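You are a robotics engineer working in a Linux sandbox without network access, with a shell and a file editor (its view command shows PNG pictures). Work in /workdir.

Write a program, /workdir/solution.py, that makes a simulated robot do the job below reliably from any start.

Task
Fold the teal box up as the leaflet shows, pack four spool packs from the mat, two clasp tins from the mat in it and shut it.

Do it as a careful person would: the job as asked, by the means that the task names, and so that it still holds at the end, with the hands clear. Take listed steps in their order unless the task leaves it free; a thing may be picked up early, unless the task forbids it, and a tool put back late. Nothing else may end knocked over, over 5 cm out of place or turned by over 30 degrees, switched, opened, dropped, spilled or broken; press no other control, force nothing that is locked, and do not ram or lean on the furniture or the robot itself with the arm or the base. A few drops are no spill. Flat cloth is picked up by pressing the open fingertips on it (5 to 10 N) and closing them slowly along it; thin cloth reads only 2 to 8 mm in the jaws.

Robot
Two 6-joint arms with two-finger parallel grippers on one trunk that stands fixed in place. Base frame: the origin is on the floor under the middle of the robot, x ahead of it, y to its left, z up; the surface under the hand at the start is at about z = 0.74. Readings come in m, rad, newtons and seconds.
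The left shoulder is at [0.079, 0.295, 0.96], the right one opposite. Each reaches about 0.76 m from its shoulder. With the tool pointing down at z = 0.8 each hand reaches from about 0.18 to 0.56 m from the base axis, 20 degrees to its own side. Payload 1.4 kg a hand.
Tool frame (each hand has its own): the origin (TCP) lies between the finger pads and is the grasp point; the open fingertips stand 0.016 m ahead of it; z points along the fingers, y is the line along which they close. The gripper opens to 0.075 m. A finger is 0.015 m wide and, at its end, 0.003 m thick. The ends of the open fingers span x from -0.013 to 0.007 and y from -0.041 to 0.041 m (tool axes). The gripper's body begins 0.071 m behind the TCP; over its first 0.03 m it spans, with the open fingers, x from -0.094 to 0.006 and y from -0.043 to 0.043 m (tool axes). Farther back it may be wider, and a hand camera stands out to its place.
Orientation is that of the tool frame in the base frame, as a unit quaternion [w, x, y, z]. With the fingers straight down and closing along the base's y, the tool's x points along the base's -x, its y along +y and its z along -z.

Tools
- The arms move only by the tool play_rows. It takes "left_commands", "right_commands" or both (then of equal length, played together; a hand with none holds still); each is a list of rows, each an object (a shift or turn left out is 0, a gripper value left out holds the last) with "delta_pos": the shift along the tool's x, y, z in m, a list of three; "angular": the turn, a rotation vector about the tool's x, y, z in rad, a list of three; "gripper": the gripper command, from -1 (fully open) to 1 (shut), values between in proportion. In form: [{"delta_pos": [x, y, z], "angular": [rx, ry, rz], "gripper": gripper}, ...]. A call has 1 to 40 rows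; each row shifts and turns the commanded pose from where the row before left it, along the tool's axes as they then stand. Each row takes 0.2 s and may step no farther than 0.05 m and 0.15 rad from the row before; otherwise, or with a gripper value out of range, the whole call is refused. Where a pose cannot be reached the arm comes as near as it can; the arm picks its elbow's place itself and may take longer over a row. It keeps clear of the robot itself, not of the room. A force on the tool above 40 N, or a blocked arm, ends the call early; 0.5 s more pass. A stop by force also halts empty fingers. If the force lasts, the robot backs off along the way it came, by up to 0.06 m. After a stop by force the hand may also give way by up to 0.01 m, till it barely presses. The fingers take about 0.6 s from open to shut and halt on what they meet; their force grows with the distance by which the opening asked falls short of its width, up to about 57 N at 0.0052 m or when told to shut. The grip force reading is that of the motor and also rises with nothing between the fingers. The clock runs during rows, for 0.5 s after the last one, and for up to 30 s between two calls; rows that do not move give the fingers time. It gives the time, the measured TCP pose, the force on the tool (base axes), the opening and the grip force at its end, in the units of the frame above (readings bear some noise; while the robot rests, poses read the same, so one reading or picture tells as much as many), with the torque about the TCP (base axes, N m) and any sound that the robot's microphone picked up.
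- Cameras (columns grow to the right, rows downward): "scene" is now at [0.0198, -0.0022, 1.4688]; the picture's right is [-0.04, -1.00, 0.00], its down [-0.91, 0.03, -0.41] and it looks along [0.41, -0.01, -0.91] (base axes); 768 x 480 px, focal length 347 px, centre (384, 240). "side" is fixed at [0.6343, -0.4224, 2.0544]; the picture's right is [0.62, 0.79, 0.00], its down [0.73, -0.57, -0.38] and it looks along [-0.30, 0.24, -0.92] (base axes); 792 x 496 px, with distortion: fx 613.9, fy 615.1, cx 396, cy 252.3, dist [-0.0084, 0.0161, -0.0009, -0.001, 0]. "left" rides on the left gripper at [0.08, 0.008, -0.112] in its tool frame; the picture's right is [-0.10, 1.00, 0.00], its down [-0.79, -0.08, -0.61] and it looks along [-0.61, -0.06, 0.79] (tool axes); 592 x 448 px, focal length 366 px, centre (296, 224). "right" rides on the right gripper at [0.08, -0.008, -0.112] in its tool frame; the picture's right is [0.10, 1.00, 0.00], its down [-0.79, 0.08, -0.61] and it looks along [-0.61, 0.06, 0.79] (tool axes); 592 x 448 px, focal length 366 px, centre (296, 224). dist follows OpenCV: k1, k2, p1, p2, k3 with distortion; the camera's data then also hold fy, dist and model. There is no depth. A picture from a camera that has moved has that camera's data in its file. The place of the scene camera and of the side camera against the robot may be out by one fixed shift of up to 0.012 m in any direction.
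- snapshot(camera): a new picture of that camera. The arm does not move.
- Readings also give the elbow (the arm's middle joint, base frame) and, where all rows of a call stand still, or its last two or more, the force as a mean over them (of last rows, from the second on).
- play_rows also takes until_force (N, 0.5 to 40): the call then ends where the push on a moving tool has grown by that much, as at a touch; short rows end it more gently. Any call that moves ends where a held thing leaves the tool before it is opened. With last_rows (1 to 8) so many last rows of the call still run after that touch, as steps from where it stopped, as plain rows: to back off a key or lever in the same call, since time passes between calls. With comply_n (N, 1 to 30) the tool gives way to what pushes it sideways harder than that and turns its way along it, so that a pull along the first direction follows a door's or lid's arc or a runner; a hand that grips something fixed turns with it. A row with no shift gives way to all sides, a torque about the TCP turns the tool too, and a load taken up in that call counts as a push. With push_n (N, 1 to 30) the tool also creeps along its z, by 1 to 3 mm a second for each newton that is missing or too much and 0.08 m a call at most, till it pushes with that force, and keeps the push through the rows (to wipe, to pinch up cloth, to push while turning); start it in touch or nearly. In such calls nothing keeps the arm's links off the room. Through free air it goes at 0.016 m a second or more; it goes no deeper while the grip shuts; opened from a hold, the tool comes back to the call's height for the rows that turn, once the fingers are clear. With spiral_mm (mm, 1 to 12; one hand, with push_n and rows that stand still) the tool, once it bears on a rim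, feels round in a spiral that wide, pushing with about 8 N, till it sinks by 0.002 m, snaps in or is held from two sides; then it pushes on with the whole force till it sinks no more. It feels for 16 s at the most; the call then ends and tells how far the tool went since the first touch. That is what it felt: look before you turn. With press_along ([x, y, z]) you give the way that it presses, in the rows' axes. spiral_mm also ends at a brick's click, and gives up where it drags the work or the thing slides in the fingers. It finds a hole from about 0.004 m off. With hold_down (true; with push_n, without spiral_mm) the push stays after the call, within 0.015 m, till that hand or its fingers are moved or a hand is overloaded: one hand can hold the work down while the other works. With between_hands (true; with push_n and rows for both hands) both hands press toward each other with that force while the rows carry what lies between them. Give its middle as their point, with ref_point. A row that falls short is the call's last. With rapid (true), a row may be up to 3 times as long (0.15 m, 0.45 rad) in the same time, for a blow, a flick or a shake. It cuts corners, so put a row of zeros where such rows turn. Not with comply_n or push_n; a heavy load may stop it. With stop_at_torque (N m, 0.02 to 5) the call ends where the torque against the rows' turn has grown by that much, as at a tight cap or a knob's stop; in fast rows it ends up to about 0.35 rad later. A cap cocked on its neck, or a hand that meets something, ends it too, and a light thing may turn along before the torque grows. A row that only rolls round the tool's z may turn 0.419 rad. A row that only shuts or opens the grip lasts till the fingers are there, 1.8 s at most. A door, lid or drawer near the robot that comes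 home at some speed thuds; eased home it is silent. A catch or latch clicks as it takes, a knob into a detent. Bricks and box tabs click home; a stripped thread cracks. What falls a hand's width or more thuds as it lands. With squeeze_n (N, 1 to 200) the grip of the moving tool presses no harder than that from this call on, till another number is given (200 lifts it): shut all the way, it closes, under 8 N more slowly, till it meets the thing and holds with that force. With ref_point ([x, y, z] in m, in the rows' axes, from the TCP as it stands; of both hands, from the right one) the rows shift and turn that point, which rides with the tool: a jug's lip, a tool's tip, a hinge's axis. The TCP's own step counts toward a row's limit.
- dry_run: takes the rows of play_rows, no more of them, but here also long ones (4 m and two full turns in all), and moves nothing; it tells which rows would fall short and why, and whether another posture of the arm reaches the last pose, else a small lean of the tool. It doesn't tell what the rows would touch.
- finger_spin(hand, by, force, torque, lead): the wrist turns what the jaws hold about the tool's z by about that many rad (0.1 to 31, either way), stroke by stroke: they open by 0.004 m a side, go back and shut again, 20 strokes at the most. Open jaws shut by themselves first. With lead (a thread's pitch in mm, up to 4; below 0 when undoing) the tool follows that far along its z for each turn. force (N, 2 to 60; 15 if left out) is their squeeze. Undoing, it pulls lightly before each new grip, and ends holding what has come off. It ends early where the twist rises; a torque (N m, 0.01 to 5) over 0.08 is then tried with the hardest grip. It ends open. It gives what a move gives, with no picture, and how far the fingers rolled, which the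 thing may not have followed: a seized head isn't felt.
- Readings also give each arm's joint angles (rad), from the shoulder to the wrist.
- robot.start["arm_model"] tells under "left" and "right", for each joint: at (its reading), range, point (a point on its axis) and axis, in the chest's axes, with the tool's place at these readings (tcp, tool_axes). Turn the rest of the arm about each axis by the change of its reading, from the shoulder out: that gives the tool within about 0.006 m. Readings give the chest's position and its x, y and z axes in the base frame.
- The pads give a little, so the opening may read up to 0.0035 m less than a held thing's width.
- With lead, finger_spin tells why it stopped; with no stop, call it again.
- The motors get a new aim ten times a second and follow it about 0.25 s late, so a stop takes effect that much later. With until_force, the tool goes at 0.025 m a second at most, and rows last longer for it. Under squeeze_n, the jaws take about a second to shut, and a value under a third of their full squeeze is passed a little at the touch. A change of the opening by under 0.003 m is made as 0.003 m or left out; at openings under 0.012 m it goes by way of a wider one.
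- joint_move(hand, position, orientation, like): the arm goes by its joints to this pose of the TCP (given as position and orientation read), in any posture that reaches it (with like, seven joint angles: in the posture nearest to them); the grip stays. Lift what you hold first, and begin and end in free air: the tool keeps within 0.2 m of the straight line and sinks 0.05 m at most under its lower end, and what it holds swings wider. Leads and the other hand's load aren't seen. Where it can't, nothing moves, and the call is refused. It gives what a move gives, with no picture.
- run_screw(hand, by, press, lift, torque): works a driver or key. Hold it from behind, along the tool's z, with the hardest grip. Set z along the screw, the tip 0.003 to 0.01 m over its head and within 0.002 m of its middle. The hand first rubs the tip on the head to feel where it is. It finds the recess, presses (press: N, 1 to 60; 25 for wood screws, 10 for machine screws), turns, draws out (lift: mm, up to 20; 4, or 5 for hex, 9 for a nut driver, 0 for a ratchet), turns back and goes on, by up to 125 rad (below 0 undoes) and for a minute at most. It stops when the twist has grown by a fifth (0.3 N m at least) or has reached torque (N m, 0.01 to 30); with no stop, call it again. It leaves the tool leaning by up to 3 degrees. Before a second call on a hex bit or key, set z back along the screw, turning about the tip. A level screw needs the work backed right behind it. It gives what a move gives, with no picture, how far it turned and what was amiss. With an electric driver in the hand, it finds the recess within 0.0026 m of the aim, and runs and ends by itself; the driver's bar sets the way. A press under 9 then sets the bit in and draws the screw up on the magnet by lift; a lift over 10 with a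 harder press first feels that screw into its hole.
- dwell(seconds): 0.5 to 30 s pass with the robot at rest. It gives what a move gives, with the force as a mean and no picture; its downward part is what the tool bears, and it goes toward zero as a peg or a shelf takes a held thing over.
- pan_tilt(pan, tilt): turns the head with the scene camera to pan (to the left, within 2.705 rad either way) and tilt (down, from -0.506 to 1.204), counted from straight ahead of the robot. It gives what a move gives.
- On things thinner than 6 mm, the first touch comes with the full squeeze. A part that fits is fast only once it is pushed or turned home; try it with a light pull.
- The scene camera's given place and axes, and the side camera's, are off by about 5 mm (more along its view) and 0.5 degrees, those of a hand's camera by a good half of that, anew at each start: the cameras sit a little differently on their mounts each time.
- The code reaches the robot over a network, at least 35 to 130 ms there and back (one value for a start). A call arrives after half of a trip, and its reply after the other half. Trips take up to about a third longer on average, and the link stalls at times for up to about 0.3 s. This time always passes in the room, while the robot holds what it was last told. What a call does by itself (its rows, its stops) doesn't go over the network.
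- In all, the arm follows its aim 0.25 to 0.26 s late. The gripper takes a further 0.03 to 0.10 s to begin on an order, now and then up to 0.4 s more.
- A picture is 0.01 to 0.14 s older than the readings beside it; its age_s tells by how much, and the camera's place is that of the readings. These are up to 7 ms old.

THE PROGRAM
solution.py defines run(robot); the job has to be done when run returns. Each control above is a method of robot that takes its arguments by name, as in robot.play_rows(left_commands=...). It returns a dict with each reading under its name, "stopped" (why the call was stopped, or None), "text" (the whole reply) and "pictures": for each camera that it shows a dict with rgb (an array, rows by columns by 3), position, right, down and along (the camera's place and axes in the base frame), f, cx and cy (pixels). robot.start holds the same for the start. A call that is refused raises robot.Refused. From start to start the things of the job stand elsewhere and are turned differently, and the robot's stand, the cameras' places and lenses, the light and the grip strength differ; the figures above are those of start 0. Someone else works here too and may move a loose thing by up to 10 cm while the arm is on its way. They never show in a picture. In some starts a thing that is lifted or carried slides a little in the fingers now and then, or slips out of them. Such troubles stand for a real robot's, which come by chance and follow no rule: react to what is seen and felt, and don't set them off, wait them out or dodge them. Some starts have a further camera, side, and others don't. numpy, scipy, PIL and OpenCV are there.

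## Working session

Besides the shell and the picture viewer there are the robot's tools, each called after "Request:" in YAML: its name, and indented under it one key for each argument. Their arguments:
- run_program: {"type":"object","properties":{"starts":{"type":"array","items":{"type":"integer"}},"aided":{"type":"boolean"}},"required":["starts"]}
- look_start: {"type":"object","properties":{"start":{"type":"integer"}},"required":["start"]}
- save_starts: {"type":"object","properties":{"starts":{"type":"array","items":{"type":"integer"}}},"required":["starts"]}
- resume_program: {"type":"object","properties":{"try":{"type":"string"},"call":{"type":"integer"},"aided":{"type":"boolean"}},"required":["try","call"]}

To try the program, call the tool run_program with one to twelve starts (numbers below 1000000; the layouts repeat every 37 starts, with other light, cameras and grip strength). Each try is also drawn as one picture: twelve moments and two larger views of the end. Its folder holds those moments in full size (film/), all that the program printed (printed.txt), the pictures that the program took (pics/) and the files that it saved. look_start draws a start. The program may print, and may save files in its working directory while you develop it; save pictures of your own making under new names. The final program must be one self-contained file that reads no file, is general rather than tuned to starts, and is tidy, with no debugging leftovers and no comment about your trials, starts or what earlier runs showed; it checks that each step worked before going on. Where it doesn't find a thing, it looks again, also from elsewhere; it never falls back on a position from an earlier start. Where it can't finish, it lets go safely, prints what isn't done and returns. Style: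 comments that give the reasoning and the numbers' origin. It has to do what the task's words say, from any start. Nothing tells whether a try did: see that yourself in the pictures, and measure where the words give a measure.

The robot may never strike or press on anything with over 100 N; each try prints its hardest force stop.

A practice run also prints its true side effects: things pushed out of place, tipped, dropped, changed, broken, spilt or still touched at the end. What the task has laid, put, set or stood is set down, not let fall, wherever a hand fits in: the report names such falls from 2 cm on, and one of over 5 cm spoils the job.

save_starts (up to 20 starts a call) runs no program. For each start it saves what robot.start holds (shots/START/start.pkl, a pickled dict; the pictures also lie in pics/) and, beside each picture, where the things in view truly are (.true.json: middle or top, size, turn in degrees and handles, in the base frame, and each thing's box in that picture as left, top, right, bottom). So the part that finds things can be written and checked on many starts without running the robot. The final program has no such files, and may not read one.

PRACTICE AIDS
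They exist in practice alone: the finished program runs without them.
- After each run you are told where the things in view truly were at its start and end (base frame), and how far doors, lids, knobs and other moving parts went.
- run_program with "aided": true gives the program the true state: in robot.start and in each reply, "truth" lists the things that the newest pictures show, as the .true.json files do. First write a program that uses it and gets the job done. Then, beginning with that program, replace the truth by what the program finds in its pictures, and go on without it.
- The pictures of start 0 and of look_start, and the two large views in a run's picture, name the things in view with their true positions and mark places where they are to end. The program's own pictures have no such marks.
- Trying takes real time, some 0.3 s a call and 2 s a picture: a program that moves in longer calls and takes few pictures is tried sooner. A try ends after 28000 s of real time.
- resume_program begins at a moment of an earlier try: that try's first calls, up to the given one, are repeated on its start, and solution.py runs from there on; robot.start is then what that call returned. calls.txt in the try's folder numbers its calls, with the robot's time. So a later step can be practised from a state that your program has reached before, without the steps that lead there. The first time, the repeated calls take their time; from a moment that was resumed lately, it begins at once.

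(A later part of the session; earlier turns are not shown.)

```bash
cd /workdir && sed -n 330,600p src/p7*; cat src/p9*
```

```text
        hand.go([pushing(first + shift) for shift in ((0.05, 0.02), (0.035, 0), (0, 0))], speed=0.012)
        # Under the force that lifts the front wall, the wall top gives by some 22 degrees.
        stages = [(8, bent + 15, 2.6), *[(wall, bent + 22, force) for wall, force in ((22, 3.4), (42, 3), (65, 3), (86, 3))],
                  (89, max(62, bent + 22), 4.6), (89, 80, 5.5), (89, 97, 5.8), (89, 108, 6.3)]
        last, trim = (start, bent), np.zeros(2)
        for *angles, force in (stage for stage in stages if stage[0] > start):
            hand.go([pushing(tip(wall, top), force * ray(wall + top + 90) + trim)
                     for wall, top in np.linspace(last, angles, 5)[1:]])
            # The creases' forces are only roughly known; what is missing shows as a lag of the finger.
            last, trim = angles, np.clip(trim + 80 * (tip(*angles) - crease.tips(hand)[1]), -2, 2)
        hand.go([pushing(tip(*last), 6.3 * ray(sum(last) + 90) + trim)] * 15)
        hand.go([pushing(tip(88, 70), 3 * ray(250)), pushing(tip(70, 60), 2 * ray(220)),
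                 pushing(tip(50, 52)), pushing(tip(50, 52) + (0.04, 0.04))])
        unbrace(helper, braced)

    return Step('front wall', stroke, [FRONT_WAYS, BRACE_WAYS], LEFT_AND_RIGHT,
                {'front wall': 52, 'wall top': 56, 'inner wall': 5})


def squeeze_home(hand, crease):
    """The tabs scrape over the base to their slots, and both have to click."""
    for inner, tilt, push in (((-0.03, 0.018), -10, (5, -3)), ((-0.031, 0.012), -4, (4, -3))):
        outer = inner + ray(tilt) * (BOARD / 2 - inner[0]) / ray(tilt)[0]
        hand.go([crease.jaws(inner, outer, push, (-4, 0))], speed=0.006, closing=0.007)

    def astride(span, height, press=0):
        return crease.jaws((out - max(span, 0.01), height), (out, height), shut=span)._replace(push=wrench(-UP * press))

    out = crease.tips(hand)[1][0]
    for span in (0.024, 0.019, 0.015, 0.012):
        hand.go([astride(span, 0.011, 3)] * 3, squeeze_n=200)
    # The jaws' own friction would keep the tabs from dropping, so they push down while they squeeze:
    # hard and low to bring the tabs over the slots, then lightly from higher up to stroke them in.
    for squeeze, height in ((26, 0.016), (14, 0.03), (34, 0.016), (18, 0.03)):
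        if hand.clicks() < 2:
            out = sum(crease.tips(hand))[0] / 2 + 0.005
            hand.go([astride(0.019, 0.012), astride(0.019, height)], squeeze_n=200)
            hand.go([astride(PAD, height)] * 5 + [astride(PAD, height - 0.005, 16)] * 6
                    + [astride(PAD, height - 0.005)] * 2, closing=1, squeeze_n=squeeze)
            hand.relax()
    # Wide open, lest an inner wall that did not catch hooks on the finger.
    aim = astride(0.01, 0.012)._replace(gap=0.065)
    hand.go([aim, raised(aim, 0.09)], squeeze_n=200)


def tuck_front(state):
    """The outer finger stands the front wall up, the inner one folds the inner wall down over the ears."""
    start = min(state['front wall'], 66)

    def tip(wall):
        return AXLE + FRONT * ray(wall) + BOARD / 2 * ray(wall - 90) - 0.012 * ray(max(wall, 90 + LOW))

    def stroke(hand, helper):
        crease = Crease((0, FRONT_HINGE), (0, 1), FRONT, hand.way)
        braced = brace(helper)
        first = np.maximum(tip(start) - (0, 0.008), 0.006)
        hand.come(crease.finger(first + (0.05, 0.08), LOW, span=OPEN))
        hand.go([crease.finger(first + shift, LOW, span=OPEN) for shift in ((0.04, 0.03), (0.025, 0), (0, 0))])
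        trim = np.zeros(2)
        for walls in (np.linspace(start, 70, 4), np.linspace(70, 86, 4)):
            hand.go([crease.finger(tip(wall), LOW, 4.4 * ray(wall + 90) + trim, OPEN) for wall in walls[1:]])
            trim = np.clip(trim + 150 * (tip(walls[-1]) - crease.tips(hand)[1]), -3, 3)
        lift_by = trim[1]
        # slope: of the inner wall, below level. Past 90 the front wall would lever the ears inward.
        for slope, wall, force in ((-30, 87, 0), (-15, 87, 1), (0, 88, 3), (15, 89, 6), (30, 90, 7), (45, 90, 7)):
            ridge = AXLE + FRONT * ray(wall) - (INNER_HINGE - TOP_HINGE) * ray(min(slope, 5))
            inner = ridge - np.interp(slope, (0, 56), (0.03, 0.034)) * ray(slope) + BOARD / 2 * ray(90 + slope)
            across, normal = ray(np.interp(slope, (-25, 0, 30, 60), (LOW, -36, -24, -12))), ray(wall - 90)
            outer = inner + across * ((AXLE - inner) @ normal + BOARD / 2) / (across @ normal)
            on_inner = force * ray(slope - 90)
            # The outer finger gives what is then missing of the front crease's 0.2 N m.
            on_outer = max(0, (0.2 - inner[0] * on_inner[1] + inner[1] * on_inner[0]) / max(0.03, outer[1]))
            on_outer = -on_outer * normal * np.interp(slope, (0, 55), (1, 0.7)) + (0, lift_by)
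            hand.go([crease.jaws(inner, outer, on_inner, on_outer)], closing=0.007)
            lift_by = np.clip(lift_by + 150 * (outer - crease.tips(hand)[1])[1], -6, 3)
        unbrace(helper, braced)
        squeeze_home(hand, crease)

    return Step('inner wall', stroke, [FRONT_WAYS, BRACE_WAYS], LEFT_AND_RIGHT, {'front wall': 90, **TUCKED})


def seat_front(tries):
    """For an inner wall that is down but has not caught: press on the wall top, or squeeze again."""
    def press(hand):
        # The fingertips lie across the wall and a little aslant, so that they bear on its inner edge.
        ridge = np.array([0, FRONT_HINGE - 0.006 + 0.003 * hand.way.flip, FRONT + 0.005])
        pin(hand, Aim(ridge, upright(Y * hand.way.flip, hand.way.lean), 0.03), 20)
        hand.go([hand.aim] * 10)
        unpin(hand)

    def squeeze(hand):
        crease = Crease((0, FRONT_HINGE), (0, 1), FRONT, hand.way)
        hand.come(crease.jaws((-0.048, 0.085), (0.015, 0.085)))
        hand.go([crease.jaws((-0.048, 0.02), (0.015, 0.018))], speed=0.01)
        squeeze_home(hand, crease)

    if tries % 2:
        stroke, ways = squeeze, [Way(lean / 300, flip, lean) for flip in (1, -1) for lean in (10, 20)]
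    else:
        stroke, ways = press, [Way(0, -1, 3), Way(0.05, -1, 12), Way(0, 1, -3), Way(0.05, 1, -12)]
    return Step('tabs', stroke, [ways], EITHER_HAND, {'front wall': 90, **TUCKED})


def lid_end(wall, lid):
    """Where the lid ends, seen from the back wall's hinge."""
    return AXLE + (-FRONT_HINGE - LID_HINGE) * ray(wall) + LID * ray(wall + lid)


def raise_back_wall(state):
    """Lift the lid by its flap while the other hand pins the base: the back wall's crease bears the most."""
    def stroke(hand, helper):
        crease = Crease((-0.02, -FRONT_HINGE), (0, -1), FLAP, hand.way)

        def holding(wall, tilt, radius=0.022, span=PAD, share=1):
            middle, half = lid_end(wall, wall / 10) + radius * ray(90 + tilt), ray(tilt) * span / 2
            return crease.jaws(middle - half, middle + half, *[share * 0.7 * ray(wall + 90)] * 2)

        start, tilt = state['back wall'], np.clip(state['flap'] - 90, -12, 10)
        hand.come(holding(start, tilt, 0.07, 0.05, 0))
        pin(helper, helper.way.spot, 11)
        hand.go([holding(start, tilt, span=0.05, share=0), holding(start, 0, share=0)], closing=0.012, squeeze_n=200)
        aims = [holding(wall, np.interp(wall, (35, 88), (10, 38))) for wall in np.linspace(start, 88, 23)]
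        hand.go(aims + aims[-1:] * 15)
        hand.go([holding(75, 45), holding(62, 30, share=0.3), holding(52, 25, share=0),
                 holding(52, 25, span=0.043, share=0), holding(52, 25, 0.075, 0.043, 0)], closing=0.012)
        unpin(helper)

    spots = [(x, y, BOARD) for x in (-0.04, 0.04) for y in (0, 0.025)]
    grips = [Way(0, 1, 22), Way(0.05, 1, 10), Way(0.05, 1, 32)]
    return Step('back wall', stroke, [grips, pin_ways(spots, state)], RIGHT_AND_LEFT,
                {'back wall': 35, 'lid': 0, 'flap': state['flap']})


def slide(state, target):
    """Take the box to a pose by an upright side wall; a flat blank is dragged, and cannot be turned."""
    here, there = frame_of(state), Frame(*target)
    walls = [s for end, s in ENDS.items() if state[end + ' wall'] > 58]

    def moved(aim, share):
        between = Frame(*(pose_of(state) + (target - pose_of(state)) * share))
        return here.inward(between.outward(aim))

    def carry(hand):
        s, y = hand.way.spot
        crease = Crease((s * SIDE_HINGE, y), (s, 0), WALL, hand.way)
        hand.come(crease.astride(0, 0.075, 0.04))
        hand.go([crease.astride(0, 0.032, 0.04), crease.astride(0, 0.032)], closing=0.01, squeeze_n=25)
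        hand.go([moved(crease.astride(0, 0.032), share) for share in np.linspace(0.2, 1, 5)], speed=0.012, turning=0.05)
        hand.go([moved(crease.astride(0, radius, 0.034), 1) for radius in (0.032, 0.08)], closing=0.01, squeeze_n=200)

    def drag(hand):
        # The fingertips hold on card a little better than card holds on the table, and need that much push.
        aim, course = raised(hand.way.spot, SINK), here.R.T @ (there.origin - here.origin)
        push = wrench(12 * (0.5 * course / max(np.linalg.norm(course), 0.001) - UP))
        pin(hand, hand.way.spot, 12)
        hand.go([moved(aim, share)._replace(push=push) for share in (0, 0.5, 1, 1)], speed=0.008)
        unpin(hand)

    leaves = dict(zip(('x', 'y', 'yaw'), target))
    if walls:
        ways = [Way(lean / 300 + abs(y), flip, lean, (s, y)) for s in walls for y in (0, -0.035, 0.035)
                for flip in (1, -1) for lean in (0, 22)]
        return Step('carry', carry, [ways], EITHER_HAND, leaves)
    spots = [(x, -0.06, BOARD) for x in (-0.04, 0.04)]
    return Step('drag', drag, [pin_ways(spots, state)], EITHER_HAND, leaves)


SHUT = {'back wall': 89, 'lid': 92, 'flap': 87}


def shut_lid(state, packed):
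    """One finger sweeps the lid over from behind and then backs the box. The other hand keeps the box
    from sliding till the lid leans over it, then leads the flap inside and presses the lid down."""
    start = state['back wall'] + state['lid']
    rest = min(packed, key=lambda item: (item.kind is not PACK, abs(item.y) > 0.03, item.x))

    def stroke(hand, helper):
        back = Crease((-0.01, -FRONT_HINGE), (0, -1), LID, hand.way)
        front = Crease((0, FRONT_HINGE), (0, 1), LID, helper.way)

        def behind(angle, force, off=0):
            """angle: of the lid, from where it lay flat. The back wall yields first, up to its stop."""
            wall, slope = min(90, angle - max(0, angle - 50) * 0.2), np.interp(angle, (35, 90, 150), (65, 68, 58))
            along, short = max(angle, slope), np.interp(angle, (100, 155), (0.022, 0.06))
            tip = lid_end(wall, angle - wall) - short * ray(along) + (0.005 + off) * ray(along - 90)
            return back.finger(tip, slope - 90, force * ray(angle + 90))

        def backing(out, up, force=0):
            return back.finger(np.array([out, up]), -15, (-force, 0))

        def on_lid(slope, short, off=0):
            """slope: of the lid, above level."""
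            return (-2 * FRONT_HINGE, WALL + 0.002) + (LID - short) * ray(slope) + (0.002 + off) * ray(slope + 90)

        def on_flap(slope, flap, radius, force, press=1, off=0):
            outer = on_lid(slope, 0, -0.002) + radius * ray(slope - flap) + (0.002 + off) * ray(slope - flap + 90)
            return front.jaws(on_lid(slope, 0.016, off), outer, press * ray(slope - 90), force * ray(slope - flap - 90))

        def pressing(slope, force):
            return front.jaws(on_lid(slope, 0.016), on_lid(slope, 0.016) + 0.05 * ray(-13), (0, -force))

        trim = np.zeros(3)

        def lead(aim, backed=None, gain=0.5):
            helper.go([shifted(aim, trim)], partner=None if backed is None else backing(0.006, 0.035, backed),
                      speed=0.007, closing=0.006)
            trim[:] = np.clip(trim + gain * (aim.p - helper.pose().p), -0.012, 0.012)

        if start < 115:
            top = Crease((rest.x, rest.y + 0.008), (0, 1), LID, helper.way)
            pin(helper, top.finger(np.array([0, rest.foot + rest.kind.height]), -40), 9)
        hand.come(behind(start + 8, 0, 0.09))
        hand.go([behind(start, 0, 0.03), behind(start, 0)])
        hand.go([behind(angle, 1.5 if angle < 100 else 2.5) for angle in np.arange(130, start - 6, -5)[::-1]]
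                or [hand.aim])
        if start < 115:
            aim = helper.aim._replace(push=NO_PUSH)
            helper.go([aim, shifted(aim, (0, 0.045, 0.035)), shifted(aim, (0, 0.15, 0.06))], speed=0.02)
        near = on_flap(32, 68, 0.028, 0, 0, 0.012)
        helper.come(shifted(near, (0, 0.11, 0.05)))  # the way to the flap leads over its edge
        hand.go([behind(angle, 2.5) for angle in (134, 138, 143)])
        if hand.pose().p[2] > hand.aim.p[2] + 0.011:
            raise Setback('the wings do not go in')
        helper.go([shifted(near, (0, 0.02, 0.035))])
        lead(near)
        lead(on_flap(31, 70, 0.028, 0, 0.7))
        hand.go([shifted(hand.aim, (0, -0.02, 0.025))._replace(push=NO_PUSH), backing(0.035, 0.09),
                 backing(0.025, 0.035), backing(0.007, 0.035)])
        # The flap's edge clears the inner wall only from 98 degrees on; past 115 it would stay bent too far.
        for slope, flap, radius, force in ((29, 85, 0.028, 1.5), (26, 100, 0.028, 3), (22, 108, 0.028, 4),
                                           (18, 108, 0.028, 4), (14, 106, 0.025, 4), (11, 102, 0.02, 3)):
            lead(on_flap(slope, flap, radius, force), 0.7 * force)
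        lead(pressing(10, 1.5), 2)
        for slope, force in ((6, 2), (2, 3), (0, 5), (0, 8)):
            lead(pressing(slope, force), 3, 0.3)
        helper.go([helper.aim] * HOLD)
        aim = helper.aim._replace(push=NO_PUSH)
        helper.go([aim, raised(aim, 0.04)], speed=0.004)
        hand.go([backing(0.03, 0.035), backing(0.04, 0.12)], speed=0.008)

    sweeps = [Way(0, 1, 22), Way(0.05, 1, 10), Way(0.05, 1, 32)]
    return Step('lid', stroke, [sweeps, [Way(0, -1, 13), Way(0.05, -1, 3), Way(0.05, -1, 25)]], RIGHT_AND_LEFT, SHUT)


def press_lid(state):
    """For a lid whose flap is inside but not all the way down."""
    def stroke(hand):
        pin(hand, hand.way.spot, 8)
        hand.go([hand.aim] * HOLD)
        unpin(hand)

    return Step('lid', stroke, [pin_ways([(0, 0.05, WALL + BOARD)], {**state, **SHUT})], EITHER_HAND, SHUT)


# -------------------------------------------------------------------- the job

WALLS, WINGS = ([f'{end} {part}' for end in ENDS] for part in ('wall', 'wing'))
EARS = [f'{end} {which} ear' for which in ('front', 'back') for end in ENDS]


def perform(bench, step, choice, wary):
    cast = []
    cast += [Hand(bench, side, way, cast, wary) for side, way in zip(choice.cast, choice.ways)]
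    try:
        step.stroke(*cast)
        done = True
    except Setback as setback:
        print(f'{step.name}: {setback}')
        bench.back_off()
        done = False
    bench.look(step.leaves if done or any(hand.worked for hand in cast) else None)
    return done or any(hand.worked for hand in cast)


def keep_at(bench, due, what):
    """Do the steps that due(state, tries) lists, in any order, till it lists none.

    tries counts for each step how often in a row it has been done to little avail.
    """
    tries, slides, wary = Counter(), 0, True
    for _ in range(60):
        steps = due(bench.box, tries)
        if not steps:
            return
        if max(tries.values(), default=0) > 9:
            break
        step, choice = plan(bench, steps, slides)
        if choice.cast is None:
            break
        before = bench.box
        wary = perform(bench, step, choice, wary)
        slides = slides + 1 if step not in steps else 0
        if wary and step in steps:
            gained = sum(bench.box[name] - before[name] for name, angle in step.leaves.items() if angle >= 0)
            tries[step.name] = 0 if gained > 8 and before.get(step.name, 90) < 60 else tries[step.name] + 1
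            if gained < 2.5:
                bench.misses.append((step.name, choice))
    raise GiveUp(what)


def calibrate(bench):
    """Has to be done anew if the blank was moved meanwhile."""
    for arm in bench.arms.values():
        for _ in range(3):
            before = pose_of(bench.box)
            fits = bench.calibrate(arm)
            bench.look()
            if fits and remoteness(pose_of(bench.box), before) < 0.005:
                break
        else:
            raise GiveUp(f'the {arm.side} arm cannot be calibrated')


def raise_sides(bench):
    """They cannot be bent again once the ears are in, and the front only locks if they stand well."""
    keep_at(bench, lambda state, tries: [outer_panel(name, state, tries[name]) for name in WALLS
                                         if state[name] < 83 - 2.5 * tries[name]], 'the side walls are not up')


def fold_ears(bench):
    keep_at(bench, lambda state, tries: [fold_ear(name, state, tries[name]) for name in EARS
                                         if state[name] < 82 - 3 * tries[name]], 'the ears are not folded in')


def lock_front(bench):
    def due(state, tries):
        wall, top = state['front wall'], state['wall top'] + state['inner wall']
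        if wall > STANDING:  # it springs back unless a tab has caught; each of the two clicks as it does
            return [] if bench.rig.heard.count('click') >= 2 or tries['tabs'] > 5 else [seat_front(tries['tabs'])]
        if top < 20 and wall < 20:
            return [crease_wall_top(state)]
        # The tabs only sink home if the wall top has been bent to a right angle before the inner wall is.
        return [tuck_front(state) if wall > 28 and top > 51 - 1.5 * tries['front wall'] else fold_front_over(state)]

    keep_at(bench, due, 'the front wall is not locked')
    bench.fix_panels({**dict.fromkeys([*WALLS, *EARS, 'front wall'], 89.5), **TUCKED})


def crease_lid(bench):
    """The wings and the flap can only be bent while the table backs the lid. The flap comes last,
    as a hand at work on a wing may brush it."""
    def due(state, tries):
        # Under 85 degrees a wing lands on its side wall. In the pictures both seem to lean 2.7 toward the robot.
        wings = [f'{end} wing' for end, s in ENDS.items()
                 if state[end + ' wing'] - 2.7 * s < 86.5 - max(0, tries[end + ' wing'] - 1)]
        return [outer_panel(name, state, tries[name]) for name in wings or ['flap'] * bool(state['flap'] < 52)]

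    keep_at(bench, due, 'the wings and the flap are not folded')
    bench.fix_panels(dict.fromkeys(WINGS, 89))


def raise_back(bench):
    keep_at(bench, lambda state, tries: [raise_back_wall(state)] if state['back wall'] + state['lid'] < 25 else [],
            'the back wall is not up')


def arrived(bench, view, place, laid):
    """An item is seen on its place, or it was laid there, out of sight, and shows nowhere else."""
    kind = place.kind
    own = [item for item in bench.items if item.kind is kind]
    plain = sum(pinpoint(view, item, 0.004)[1] > 1.5 * kind.least for item in own)
    due = sum(other.kind is kind for other in PLACES) - sum(other.kind is kind for other in bench.packed)
    return any(distance(bench.in_box(item), place) < 0.015 for item in own) or laid and plain < due


def pack(bench):
    wary, slides = True, 0
    for _ in range(40):
        if len(bench.packed) == len(PLACES):
            return
        step, choice = plan(bench, [loading()], slides)
        if choice.cast is None:
            break
        slides = 0 if step.name == 'packing' else slides + 1
        if slides:
            perform(bench, step, choice, False)
            continue
        transfer = Packer(bench).next_transfer()
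        if transfer is None:
            bench.misses += [(step.name, choice)] * 3
            bench.look()
            continue
        place, laid = bench.in_box(transfer.end.item), True
        try:
            move_item(bench, transfer, wary)
        except Setback as setback:
            print(f'{place.kind.name}: {setback}')
            bench.back_off(0.02)
            bench.misses.append(('transfer', transfer))
            laid = False
        view = bench.look()
        wary = all(distance(item, transfer.start.item) > 0.005 for item in bench.items)
        if place.foot == BOARD and arrived(bench, view, place, laid):
            bench.packed.append(place)
            bench.find_items(view)
    raise GiveUp(f'only {len(bench.packed)} of the {len(PLACES)} items are packed')


def shut(bench):
    def due(state, tries):
        # The flap's edge meets the front wall at 165 degrees; beyond that it is inside.
        angle = state['back wall'] + state['lid']
        return [shut_lid(state, bench.packed)] if angle < 167 else [press_lid(state)] * bool(angle < 178 - tries['lid'])

    keep_at(bench, due, 'the lid is not shut')


STAGES = [Bench.survey, calibrate, raise_sides, fold_ears, lock_front, crease_lid, raise_back, pack, shut]


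def run(robot):
    bench = Bench(robot)
    try:
        for stage in STAGES:
            stage(bench)
        print('The box is folded, packed and shut.')
    except (GiveUp, Setback, robot.Refused) as reason:
        bench.back_off()
        if bench.box:
            bench.park()
        print(f'Not done: {reason}.')
```

```bash
cd /workdir && cat src/p3* src/p4* src/p8*
```

```text
# --------------------------------------------------------------------- seeing

def tealness(rgb):
    """About 0.6 on the card's faces, lit or shaded; about 0 on its brown cut edges and on all else."""
    r, g, b = np.moveaxis(rgb.astype(np.float32), -1, 0)
    return (g + b - 2 * r) / (r + g + b + 30)


def disc(radius):
    return cv2.getStructuringElement(cv2.MORPH_ELLIPSE, (2 * radius + 1, 2 * radius + 1))


def in_front(points, near=0.02):
    """The part of a polygon (camera frame) that lies ahead of the camera."""
    if points[:, 2].min() >= near:
        return points
    kept = []
    for a, b in zip(points, np.roll(points, -1, axis=0)):
        if a[2] >= near:
            kept.append(a)
        if (a[2] < near) != (b[2] < near):
            kept.append(a + (b - a) * (near - a[2]) / (b[2] - a[2]))
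    return np.array(kept).reshape(-1, 3)


def back_to_front(faces, eye):
    """The order in which to paint panels: one that lies wholly behind another's plane comes first."""
    normals = np.array([n for _, n, _ in faces])
    middles = np.array([corners.mean(axis=0) for corners, _, _ in faces])
    normals *= np.sign(((eye - middles) * normals).sum(axis=1))[:, None]
    heights = [corners @ normals.T - (middles * normals).sum(axis=1) for corners, _, _ in faces]
    behind = np.array([h.max(axis=0) < BOARD for h in heights])
    ahead = np.array([h.min(axis=0) > -BOARD for h in heights])
    before = (behind & ~ahead) | (ahead & ~behind).T
    waits = (before & ~before.T).astype(float)
    urge, order = waits.sum(axis=0) - 0.1 * np.linalg.norm(middles - eye, axis=1), []
    for _ in faces:
        order.append(urge.argmin())
        urge -= waits[order[-1]]
        urge[order[-1]] = np.inf
    return order


class View:
    """A picture with its camera, reduced to where teal is seen and where that can be told."""

    FINE = 3  # the model is drawn this much finer than the picture, for sub-pixel edges

    def __init__(self, picture, place=None, axes=None, shrink=1):
        self.rgb = cv2.resize(picture['rgb'], None, fx=1 / shrink, fy=1 / shrink, interpolation=cv2.INTER_AREA)
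        self.f, self.centre = picture['f'] / shrink, np.array([picture['cx'], picture['cy']]) / shrink - 0.5
        self.place = np.array(picture['position']) if place is None else place
        given = np.array([picture['right'], picture['down'], picture['along']]).T
        self.axes = Rotation.from_matrix(given).as_matrix() if axes is None else axes
        teal = tealness(self.rgb)
        full = np.median(teal[teal > 0.3]) if (teal > 0.3).sum() > 200 else 0.6
        self.teal = np.clip(teal / (0.8 * full), 0, 1)
        # Broad dark patches may be fingers in front of the card: they tell nothing.
        dark = ((self.rgb.max(axis=2) < 90) & (self.teal < 0.5)).astype(np.uint8)
        self.known = 1 - cv2.dilate(cv2.morphologyEx(dark, cv2.MORPH_OPEN, disc(3)), disc(2)).astype(np.float32)
        self.window = np.array([[0, 0], self.teal.shape[::-1]])

    def pixels(self, points):
        seen = (points - self.place) @ self.axes
        return self.centre + self.f * seen[..., :2] / np.maximum(seen[..., 2:], 0.01)

    def on_level(self, pixels, height=0):
        """Where the rays through pixels meet the level at a height over the table."""
        slopes = (np.asarray(pixels) - self.centre) / self.f
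        rays = slopes @ self.axes[:, :2].T + self.axes[:, 2]
        return self.place + rays * (TABLE + height - self.place[2]) / np.minimum(rays[..., 2:], -1e-3)

    def from_above(self, image, xs, ys, height=0):
        """The image as a map of a level: rows go with xs, columns with ys."""
        grid = np.stack(np.broadcast_arrays(xs[:, None], ys, TABLE + height), axis=-1)
        where = self.pixels(grid).astype(np.float32)
        return cv2.remap(image, where[..., 0], where[..., 1], cv2.INTER_LINEAR)

    def hide_balls(self, centres, radii):
        depths = (centres - self.place) @ self.axes[:, 2]
        for pixel, radius, depth in zip(self.pixels(centres), radii, depths):
            if depth > 0.05 and abs(pixel).max() < 3000:
                cv2.circle(self.known, pixel.astype(int).tolist(), int(self.f * radius / depth * 1.2) + 2, 0, -1)

    def hide_polygon(self, corners):
        seen = in_front((corners - self.place) @ self.axes)
        if len(seen):
            cv2.fillPoly(self.known, [(self.centre + self.f * seen[:, :2] / seen[:, 2:]).astype(np.int32)], 0)

    def crop_to(self, points, border):
        """Compare only round these points, in a window whose sides divide by 8."""
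        pixels, size = self.pixels(points), np.array(self.teal.shape[::-1]) // 8
        low = np.clip((pixels.min(axis=0) - border) // 8, 0, size - 1).astype(int)
        self.window = 8 * np.array([low, np.clip((pixels.max(axis=0) + border) // 8 + 1, low + 1, size)], int)

    def part(self, image):
        (x0, y0), (x1, y1) = self.window
        return image[y0:y1, x0:x1]

    def draw(self, faces):
        """The box as this camera would see it: 1 on its faces, 0 on cut edges and elsewhere."""
        size = self.window[1] - self.window[0]
        canvas = np.zeros(size[::-1] * self.FINE, np.uint8)
        origin = (self.centre - self.window[0] + 0.5) * self.FINE - 0.5

        def paint(polygon, value):
            polygon = in_front(polygon)
            if len(polygon):
                pixels = origin + self.f * self.FINE * polygon[:, :2] / polygon[:, 2:]
                cv2.fillConvexPoly(canvas, (pixels * 16).round().astype(np.int32), value, cv2.LINE_8, 4)

        for k in back_to_front(faces, self.place):
            corners, normal, cut = faces[k]
            corners, half = (corners - self.place) @ self.axes, normal @ self.axes * BOARD / 2
            half = -half if half @ corners[0] > 0 else half
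            paint(corners - half, 255)
            for a, b in zip(corners[cut], np.roll(corners, -1, axis=0)[cut]):
                facing = cross(b - a, half)
                if (facing @ a) * (facing @ (a - corners.mean(axis=0))) < 0:
                    paint(np.array([a - half, b - half, b + half, a + half]), 0)
            paint(corners + half, 255)
        return cv2.resize(canvas, size.tolist(), interpolation=cv2.INTER_AREA).astype(np.float32) / 255

    def mismatch(self, faces, cell):
        """Drawing less picture, blurred over cells of that many pixels."""
        miss = (self.draw(faces) - self.part(self.teal)) * self.part(self.known)
        miss = cv2.resize(miss, None, fx=1 / cell, fy=1 / cell, interpolation=cv2.INTER_AREA)
        return cv2.GaussianBlur(miss, (0, 0), 0.8).ravel()

    def overlap(self, state):
        """The share of the model's faces that is seen teal, and their area in pixels."""
        drawn = self.draw(box_faces(state)) * self.part(self.known)
        return (drawn * self.part(self.teal)).sum() / (drawn.sum() + 1), drawn.sum()


def descend(misfit, pixel, spread, cells):
    """Gauss-Newton from coarse to fine for small changes of some values.

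    misfit(changes, cell) gives the residuals, pixel the change of each value that moves its
    edges by about a pixel, spread how far it is expected to be off. Gives changes and their
    information matrix; 0.5 is the residuals' noise, allowing for their being blurred together.
    """
    x, prior = np.zeros(len(pixel)), np.diag(1 / np.square(spread))
    for cell in cells:
        J = np.array([(misfit(x + step, cell) - misfit(x - step, cell)) / (2 * step.sum())
                      for step in np.diag(pixel) * cell * 0.6]).T / 0.5
        information = J.T @ J + prior
        step = np.linalg.solve(information, J.T @ misfit(x, cell) / 0.5 + prior @ x)
        x -= step / max(1, abs(step / pixel).max() / (3 * cell))
    return x, information


def fit_box(view, state, spreads, cells=(4, 4, 2, 2, 1, 1)):
    """The state with the named values fitted to the picture."""
    names = list(spreads)
    scale = np.linalg.norm(frame_of(state).origin - view.place) / view.f  # m per pixel
    reach = {'yaw': 0.2, 'back wall': 0.15, 'lid': 0.15, 'front wall': 0.08}  # from the axis to the farthest edge
    pixel = np.array([scale if name in 'xy' else np.degrees(scale / reach.get(name, 0.05)) for name in names])

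    def changed(changes):
        return {**state, **{name: state[name] + change for name, change in zip(names, changes)}}

    changes, _ = descend(lambda changes, cell: view.mismatch(box_faces(changed(changes)), cell),
                         pixel, list(spreads.values()), cells)
    return changed(changes)


def misfit_of(view, state, cell=1):
    return np.square(view.mismatch(box_faces(state), cell)).sum()


def refit_box(view, state, before, loose):
    """Fit the place and the loose panels' angles.

    before: the earlier angles of the panels that were worked on; they may be anywhere, so they are scanned.
    """
    view.crop_to(frame_of(state).place(box_points(state)), 56)
    place, expected = {'x': 0.03, 'y': 0.03, 'yaw': 10}, state

    def doubt(fit):
        """A panel looks much alike on both sides of where it faces the camera.
        Most likely, a stroke has either worked or done nothing."""
        return misfit_of(view, fit, 2) + sum(min(abs(fit[name] - angle), abs(fit[name] - expected[name])) ** 2
                                             for name, angle in before.items()) / 20 ** 2

    # Panels in a chain hide and carry one another, so they are scanned together.
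    scans = [[{name: angle} for angle in range(-18 if 'ear' in name else 0, 121, 6)]
             for name in before if name not in ('wall top', 'inner wall', 'back wall', 'lid')]
    if 'wall top' in before:
        scans.append([{'front wall': a, 'wall top': min(b, 85), 'inner wall': max(0, b - 85)}
                      for a in range(0, 75, 9) for b in range(0, 130, 10)] + [{'front wall': 90, **TUCKED}])
    if 'lid' in before:
        scans.insert(0, [{'back wall': a, 'lid': b} for a in range(0, 91, 9) for b in range(0, 91, 9) if b < a + 30])
    else:  # otherwise the outline is much as expected, and the place can be found first
        state = fit_box(view, state, place, (8, 8, 4, 4))
    for cells in ((8, 8, 4, 4), (4, 2), (4, 2))['lid' not in before:]:
        for scan in scans:
            state = min([state] + [{**state, **angles} for angles in scan], key=doubt)
        state = fit_box(view, state, place, cells)
    # Seen from above, a flat panel's angle hardly shows; it is left alone unless it was worked on.
    spreads = {name: 12 if name in before else 4 for name in loose if name in before or abs(state[name]) > 5}
    if state['front wall'] > STANDING:  # then the inner wall hardly shows, but it can only be down
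        state, spreads = {**state, **TUCKED}, {name: spread for name, spread in spreads.items() if name not in TUCKED}
    return fit_box(view, state, {**place, **spreads}, (2, 2, 1, 1))


def fit_camera(view, state, cells=(8, 8, 8, 4, 4, 2, 2, 1, 1, 1), spread=(0.06, 0.02)):
    """Move the view's camera till the known box fits; gives the information on (turn, shift)."""
    faces, place, axes = box_faces(state), view.place, view.axes
    depth = place[2] - TABLE

    def misfit(changes, cell):
        view.axes, view.place = axes @ spin(changes[:3]), place + changes[3:]
        return view.mismatch(faces, cell)

    changes, information = descend(misfit, np.repeat([1, depth], 3) / view.f, np.repeat(spread, 3), cells)
    misfit(changes, 8)
    return information


def search_box(view, state, yaws):
    """Find the box anew, folded as in state: lay it on the largest teal patch at each of these turns."""
    patches = cv2.morphologyEx(((view.teal > 0.5) * view.known).astype(np.uint8), cv2.MORPH_CLOSE, disc(1))
    count, _, stats, centres = cv2.connectedComponentsWithStats(patches)
    if count < 2:
        return None
    middle = view.on_level(centres[1 + stats[1:, cv2.CC_STAT_AREA].argmax()])
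    view.crop_to(middle + 0.4 * np.array([X, -X, Y, -Y]), 0)
    offset, tries = box_points(state).mean(axis=0), []
    for yaw in yaws:
        x, y, _ = middle - turn(UP, yaw) @ offset
        tries.append(fit_box(view, {**state, 'x': x, 'y': y, 'yaw': yaw}, {'x': 0.1, 'y': 0.1, 'yaw': 30}, (8, 8, 8)))
    return fit_box(view, min(tries, key=lambda found: misfit_of(view, found, 4)), {'x': 0.1, 'y': 0.1, 'yaw': 30})



# ---------------------------------------------------------------------- items

MAT, MAT_HALF = 0.005, np.array([0.088, 0.135])  # its thickness and half sides


def pinkness(rgb):
    """About 0.4 on the spools' thread, 0.1 at most on all else."""
    r, g, b = np.moveaxis(rgb.astype(np.float32), -1, 0)
    return np.maximum(r - g, 0) / (r + g + b + 30)


def lightness(rgb):
    """A logarithm, so that contrasts are the same in sun and shade."""
    return np.log(rgb.astype(np.float32).mean(axis=-1) + 20)


def spool_marks(along):
    """Points on the upper side of a pack's two spools (0.029 across, side by side along x)."""
    return [(middle + 0.0135 * np.sin(a), y, 0.0145 + 0.0135 * np.cos(a))
            for middle in (-0.0145, 0.0145) for a in (-0.9, -0.3, 0.3, 0.9) for y in along]


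def border_marks(x, y, z):
    """Points along a rectangle of these half sides."""
    return [(a * x, b * y, z) for s in (-1, 1) for k in (-0.7, 0, 0.7) for a, b in ((s, k), (k, s))]


# A thing is told by a feature that is high at some marks on it and low at others: a pack by the
# thread that shows on both sides of its 0.019 band, a tin by the 0.028 x 0.016 label on its grey
# round lid. It is gripped across its width, along x. least is about what empty places score at the most.
Kind = namedtuple('Kind', 'name width length height rounding feature high low least')
PACK = Kind('spool pack', 0.058, 0.044, 0.029, 0, pinkness, spool_marks((-0.0125, 0.0125)),
            spool_marks((-0.006, 0.006)) + [(x, y, 0.022) for x in (-0.035, 0.035) for y in (-0.0125, 0.0125)] * 2, 0.03)
TIN = Kind('clasp tin', 0.043, 0.043, 0.023, 0.0215, lightness, border_marks(0.0115, 0.0058, 0.023),
           border_marks(0.0172, 0.0112, 0.023), 0.22)
DARK_MAT = Kind('mat', *MAT_HALF * 2, MAT, 0, lightness,
                *([mark for off in (0.003, 0.01) for mark in border_marks(*MAT_HALF + s * off, 0)] for s in (1, -1)), 0)
Item = namedtuple('Item', 'kind x y yaw foot')


def distance(item, other):
    return np.hypot(item.x - other.x, item.y - other.y)


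def from_item(item, points):
    kind, local = item.kind, (points - (item.x, item.y, TABLE + item.foot)) @ turn(UP, item.yaw)
    beyond = np.maximum(abs(local[..., :2]) - (kind.width / 2, kind.length / 2) + kind.rounding, 0)
    return np.maximum(np.hypot(beyond[..., 0], beyond[..., 1]) - kind.rounding, local[..., 2] - kind.height)


def match(view, kind, xs, ys, yaws, foot):
    """Contrast between a kind's high and low marks, for each turn and place."""
    distance = np.linalg.norm(view.place - (xs.mean(), ys.mean(), TABLE))
    image = cv2.GaussianBlur(kind.feature(view.rgb), (0, 0), 0.001 * view.f / distance)
    scores = []
    for yaw in yaws:
        high, low = (np.array([view.from_above(image, xs + x, ys + y, foot + z)
                               for x, y, z in np.array(marks) @ turn(UP, yaw).T]) for marks in (kind.high, kind.low))
        scores.append(high.mean(axis=0) - low.mean(axis=0) - low.std(axis=0) - 0.25 * high.std(axis=0))
    if not kind.rounding:
        return np.array(scores)
    # In shade or glare the label hardly stands out from the glossy lid, but the lid's round outline does.
    inside, outside = (np.array([view.from_above(image, xs + x, ys + y, foot + kind.height)
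                                 for x, y in ray(np.arange(0, 360, 24)).T * (kind.rounding + off)])
                       for off in (-0.004, 0.0045))
    return np.array(scores) + np.maximum(abs((inside - outside).mean(axis=0)) - (inside - outside).std(axis=0), 0)


def pinpoint(view, item, within):
    """The item's best fit near where it was thought to be, and its contrast there."""
    for reach, turns in ((within, 18), (within / 4, 6)):
        steps = np.linspace(-1, 1, 13)
        xs, ys, yaws = item.x + steps * reach, item.y + steps * reach, item.yaw + steps[::2] * turns
        scores = match(view, item.kind, xs, ys, yaws, item.foot)
        k, i, j = np.unravel_index(scores.argmax(), scores.shape)
        item = item._replace(x=xs[i], y=ys[j], yaw=yaws[k])
    return item, scores.max()


def find(view, kind, count, xs, ys, foot_at, taken=()):
    """Up to count things of a kind, best first, but none where one is taken already."""
    yaws = np.arange(0, 180, 15)
    scores = match(view, kind, xs, ys, yaws, MAT)
    best, found = scores.max(axis=0), []
    for other in taken:
        best[np.hypot(xs[:, None] - other.x, ys - other.y) < 0.036] = -1
    for _ in range(count + 2):
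        i, j = np.unravel_index(best.argmax(), best.shape)
        found.append(pinpoint(view, Item(kind, xs[i], ys[j], yaws[scores[:, i, j].argmax()], foot_at(xs[i], ys[j])), 0.008))
        best[np.hypot(xs[:, None] - xs[i], ys - ys[j]) < 0.036] = -1
    return [item for item, score in sorted(found, key=lambda fit: -fit[1])[:count] if score > kind.least]


# -------------------------------------------------------------------- packing

# Three rows on the base, from the back. The fingers fit beside each place, the wings and the flap pass
# outside them. The rows are close, so a pack is lowered a little ahead of its place and shoved back.
PLACES = [Item(kind, x, y, 0, BOARD) for kind, y in ((PACK, -0.057), (PACK, -0.01), (TIN, 0.042)) for x in (0.04, -0.04)]
SHOVE = {PACK.name: 0.008, TIN.name: 0}
OVER_ITEMS, OVER_WALLS = 0.046, 0.069  # heights of a carried item's foot: 0.012 over what it passes
LEANS = (0, 8, 16, 24, 32, 40, 47)

# heading: where the hand's camera points. The lean is the same all the way, so the item stays level.
Stance = namedtuple('Stance', 'margin item heading')
Transfer = namedtuple('Transfer', 'score side lean start end')


def grip_on(item, heading, lean, gap, height=0):
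    R = upright(np.r_[ray(heading), 0], lean)
    return Aim(np.array([item.x, item.y, TABLE + item.foot + 0.007 + height]) + R[:, 2] * (0.007, 0.007, 0), R, gap)


def loading():
    """Only ever planned, so that the box is slid to where one hand reaches all its places."""
    def stroke(hand):
        frame = Frame(0, 0, 0)
        for place in PLACES:
            hand.go([frame.inward(grip_on(place, 90 * hand.way.flip, hand.way.lean, 0.06, up)) for up in (0, 0.075)])

    ways = [Way(lean / 200, flip, lean) for flip in (1, -1) for lean in LEANS[:4]]
    return Step('packing', stroke, [ways], EITHER_HAND, {})


def ahead_of(bench, item):
    """Where an item that is to lie here gets lowered."""
    if item.foot != BOARD:
        return item
    x, y = ray(bench.box['yaw'] + 90) * SHOVE[item.kind.name]
    return item._replace(x=item.x + x, y=item.y + y)


def carry_aims(bench, lean, start, end):
    """As low as may be, so that an item that slips does not fall far."""
    swing, goal, aims = (end.heading - start.heading + 180) % 360 - 180, ahead_of(bench, end.item), []
    for k in np.linspace(0, 1, 9):
        x, y = np.add(np.multiply(start.item[1:3], 1 - k), np.multiply(goal[1:3], k))
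        height = OVER_WALLS if bench.from_base(np.array([x, y, TABLE])) < 0.08 else OVER_ITEMS
        aims.append(grip_on(goal._replace(x=x, y=y, foot=0), start.heading + swing * k, lean, 0, height))
    return aims


class Packer:
    """Finds out, for the table as it is now, how an item can get into the box."""

    def __init__(self, bench):
        self.bench = bench
        self.card = cKDTree(frame_of(bench.box).place(box_points(bench.box)))
        self.stowed = list(map(bench.on_table, bench.packed))

    def margin(self, side, aims, held):
        q = self.bench.arms[side].rough(np.array([aim.p for aim in aims]), np.array([aim.R for aim in aims]))
        reach = joint_slack(q).min() / 0.12
        if reach <= 0:
            return reach
        centres, radii = (np.concatenate(part) for part in zip(*map(hand_in_space, aims)))
        # The fingers are meant to come close to the base and to the table; the rest of the hand is not.
        high = centres[:, 2] > TABLE + 0.022
        room = np.min([self.bench.room(centres, held), np.where(high, self.card.query(centres)[0], 1),
                       np.where(radii > 0.012, centres[:, 2] - TABLE - MAT, 1)]
                      + [from_item(item, centres) for item in self.stowed], axis=0)
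        return min(reach, ((room - radii).min() + 0.002) / 0.008, body_room(side, q, hull(WIDE)).min() / 0.012)

    def stances(self, side, lean, item, held):
        """The two best ways for a hand to stand to an item, or to the place where it is to lie."""
        free = item.kind is TIN and (item is held or item.foot != BOARD)
        gap, found = min(WIDE, item.kind.width + (0.02 if item is held else 0.008)), []
        for heading in item.yaw + (np.arange(0, 360, 20) if free else np.array([90, -90])):
            aims = [grip_on(item, heading, lean, gap, height) for height in (0, 0.075)]
            found.append(Stance(self.margin(side, aims, held), item, heading))
        return sorted((stance for stance in found if stance.margin > 0), key=lambda stance: -stance.margin)[:2]

    def transfer(self, item, goals, held=None):
        """The best way to take an item to one of these places, or None."""
        failed = [(miss.side, miss.lean) for name, miss in self.bench.misses
                  if name == 'transfer' and distance(miss.start.item, item) < 0.01]
        options = [Transfer(worth(min(start.margin, end.margin)) - lean / 200 - 0.1 * failed.count((side, lean)),
                            side, lean, start, end)
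                   for side, lean in product(SIDES, LEANS) for start in self.stances(side, lean, item, held or item)
                   for goal in goals for end in self.stances(side, lean, goal, held or item)]
        for option in sorted(options, key=lambda option: -option.score):
            aims = [aim._replace(gap=item.kind.width) for aim in carry_aims(self.bench, *option[2:])]
            if self.margin(option.side, aims, held or item) > 0.1:
                return option
        return None

    def places_for(self, item):
        """The free places in the hindmost row that is not full, if that row is for its kind."""
        free = [place for place in PLACES if all(distance(place, other) > 0.03 for other in self.bench.packed)]
        own = [place for place in free if place.kind is item.kind]
        return [self.bench.on_table(place) for place in own if place.y == own[0].y]

    def stopover(self, item, least):
        """A transfer to a free spot from which one of the hands can take the item on into the box."""
        bench = self.bench
        spots = np.array([(x, y, TABLE) for x, y in product(np.arange(0.28, 0.6, 0.02), np.arange(-0.2, 0.26, 0.02))])
        low = spots + UP * 0.01
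        clear = np.min([bench.room(low, item) - 0.055, self.card.query(low)[0] - 0.07, bench.from_base(spots) - 0.07,
                        spots[:, 0] - bench.edge - 0.04, abs(bench.from_mat(spots)) - 0.025], axis=0) > 0
        for x, y, _ in sorted(spots[clear], key=lambda spot: np.hypot(spot[0] - 0.25, spot[1]))[:24:3]:
            for yaw in (90, 60, 120)[:1 if item.kind is TIN else 3]:
                there = item._replace(x=x, y=y, yaw=yaw, foot=bench.foot_at(x, y))
                first = self.transfer(item, [there])
                second = first and self.transfer(there, self.places_for(item), item)
                if second and min(first.score, second.score) > least:
                    return first
        return None

    def next_transfer(self):
        """Packs before tins, as they lie behind them; the easiest first."""
        for kind, _ in ORDER:
            items = sorted((item for item in self.bench.items if item.kind is kind), key=lambda item: item.x)
            direct = [option for item in items for option in [self.transfer(item, self.places_for(item))] if option]
            best = max(direct, key=lambda option: option.score, default=None)
            if best and best.score > 0.45:
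                return best
            for item in items:
                option = self.stopover(item, best.score + 0.15 if best else -1)
                if option:
                    return option
            if best:
                return best
        return None


def move_item(bench, transfer, wary):
    _, side, lean, start, end = transfer
    arm, kind = bench.arms[side], start.item.kind

    def go(aims, **options):
        bench.rig.go({side: aims}, **options)

    def lower(item, heading, gap, **options):
        """Gives the item shifted by what the hand was found to be off, just above the others."""
        go([grip_on(item, heading, lean, gap, 0.036)], speed=0.01, **options)
        miss = 0.7 * (arm.pose().p - arm.goal.p)
        item = item._replace(x=item.x - miss[0], y=item.y - miss[1], foot=item.foot - miss[2])
        go([grip_on(item, heading, lean, gap, height) for height in (0.03, 0)], speed=0.006, **options)
        return item

    def check_grip():
        if abs(arm.opening - kind.width + 0.001) > 0.006:
            raise Setback(f'the {kind.name} is not squarely in the jaws')

    def set_down(stance):
        ahead = ahead_of(bench, stance.item)
        item = lower(ahead, stance.heading, 0, carrying=True)
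        item = item._replace(x=item.x + stance.item.x - ahead.x, y=item.y + stance.item.y - ahead.y)
        go([grip_on(item, stance.heading, lean, 0)], speed=0.004, carrying=True)
        arm.gap = arm.opening
        aim = grip_on(item, stance.heading, lean, min(WIDE, arm.opening + 0.009))
        go([aim] * 3 + [raised(aim, 0.075)], speed=0.012, squeeze_n=200)

    over = grip_on(start.item, start.heading, lean, WIDE, 0.04)
    bench.travel(side, arm.solve(over._replace(p=over.p - over.R[:, 2] * 0.04)), WIDE)
    bench.rig.sync(side)
    seen, contrast = pinpoint(bench.hand_view(arm, bench.picture(side), arm.links()), start.item, 0.016)
    if contrast < kind.least:
        if wary:
            raise Setback(f'the {kind.name} seems to have been moved')
        seen = start.item  # the head camera has just found it there again; it shows badly from this side
    start = start._replace(item=seen, heading=start.heading + (seen.yaw - start.item.yaw) * (kind is PACK))
    go([grip_on(lower(seen, start.heading, min(WIDE, kind.width + 0.02)), start.heading, lean, 0)] * 4,
       closing=1, squeeze_n=20)
    check_grip()
    try:
        go(carry_aims(bench, lean, start, end), speed=0.018, carrying=True)
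        check_grip()
        set_down(end)
    except Setback:
        if arm.opening > 0.02 and arm.gap == 0:  # still held: put it back rather than let it fall
            p, R = arm.pose()[:2]
            here = Stance(0, seen._replace(x=p[0], y=p[1]), bearing(R[:, 0]))
            go(carry_aims(bench, lean, here, start), speed=0.012, carrying=True)
            set_down(start)
        raise
```

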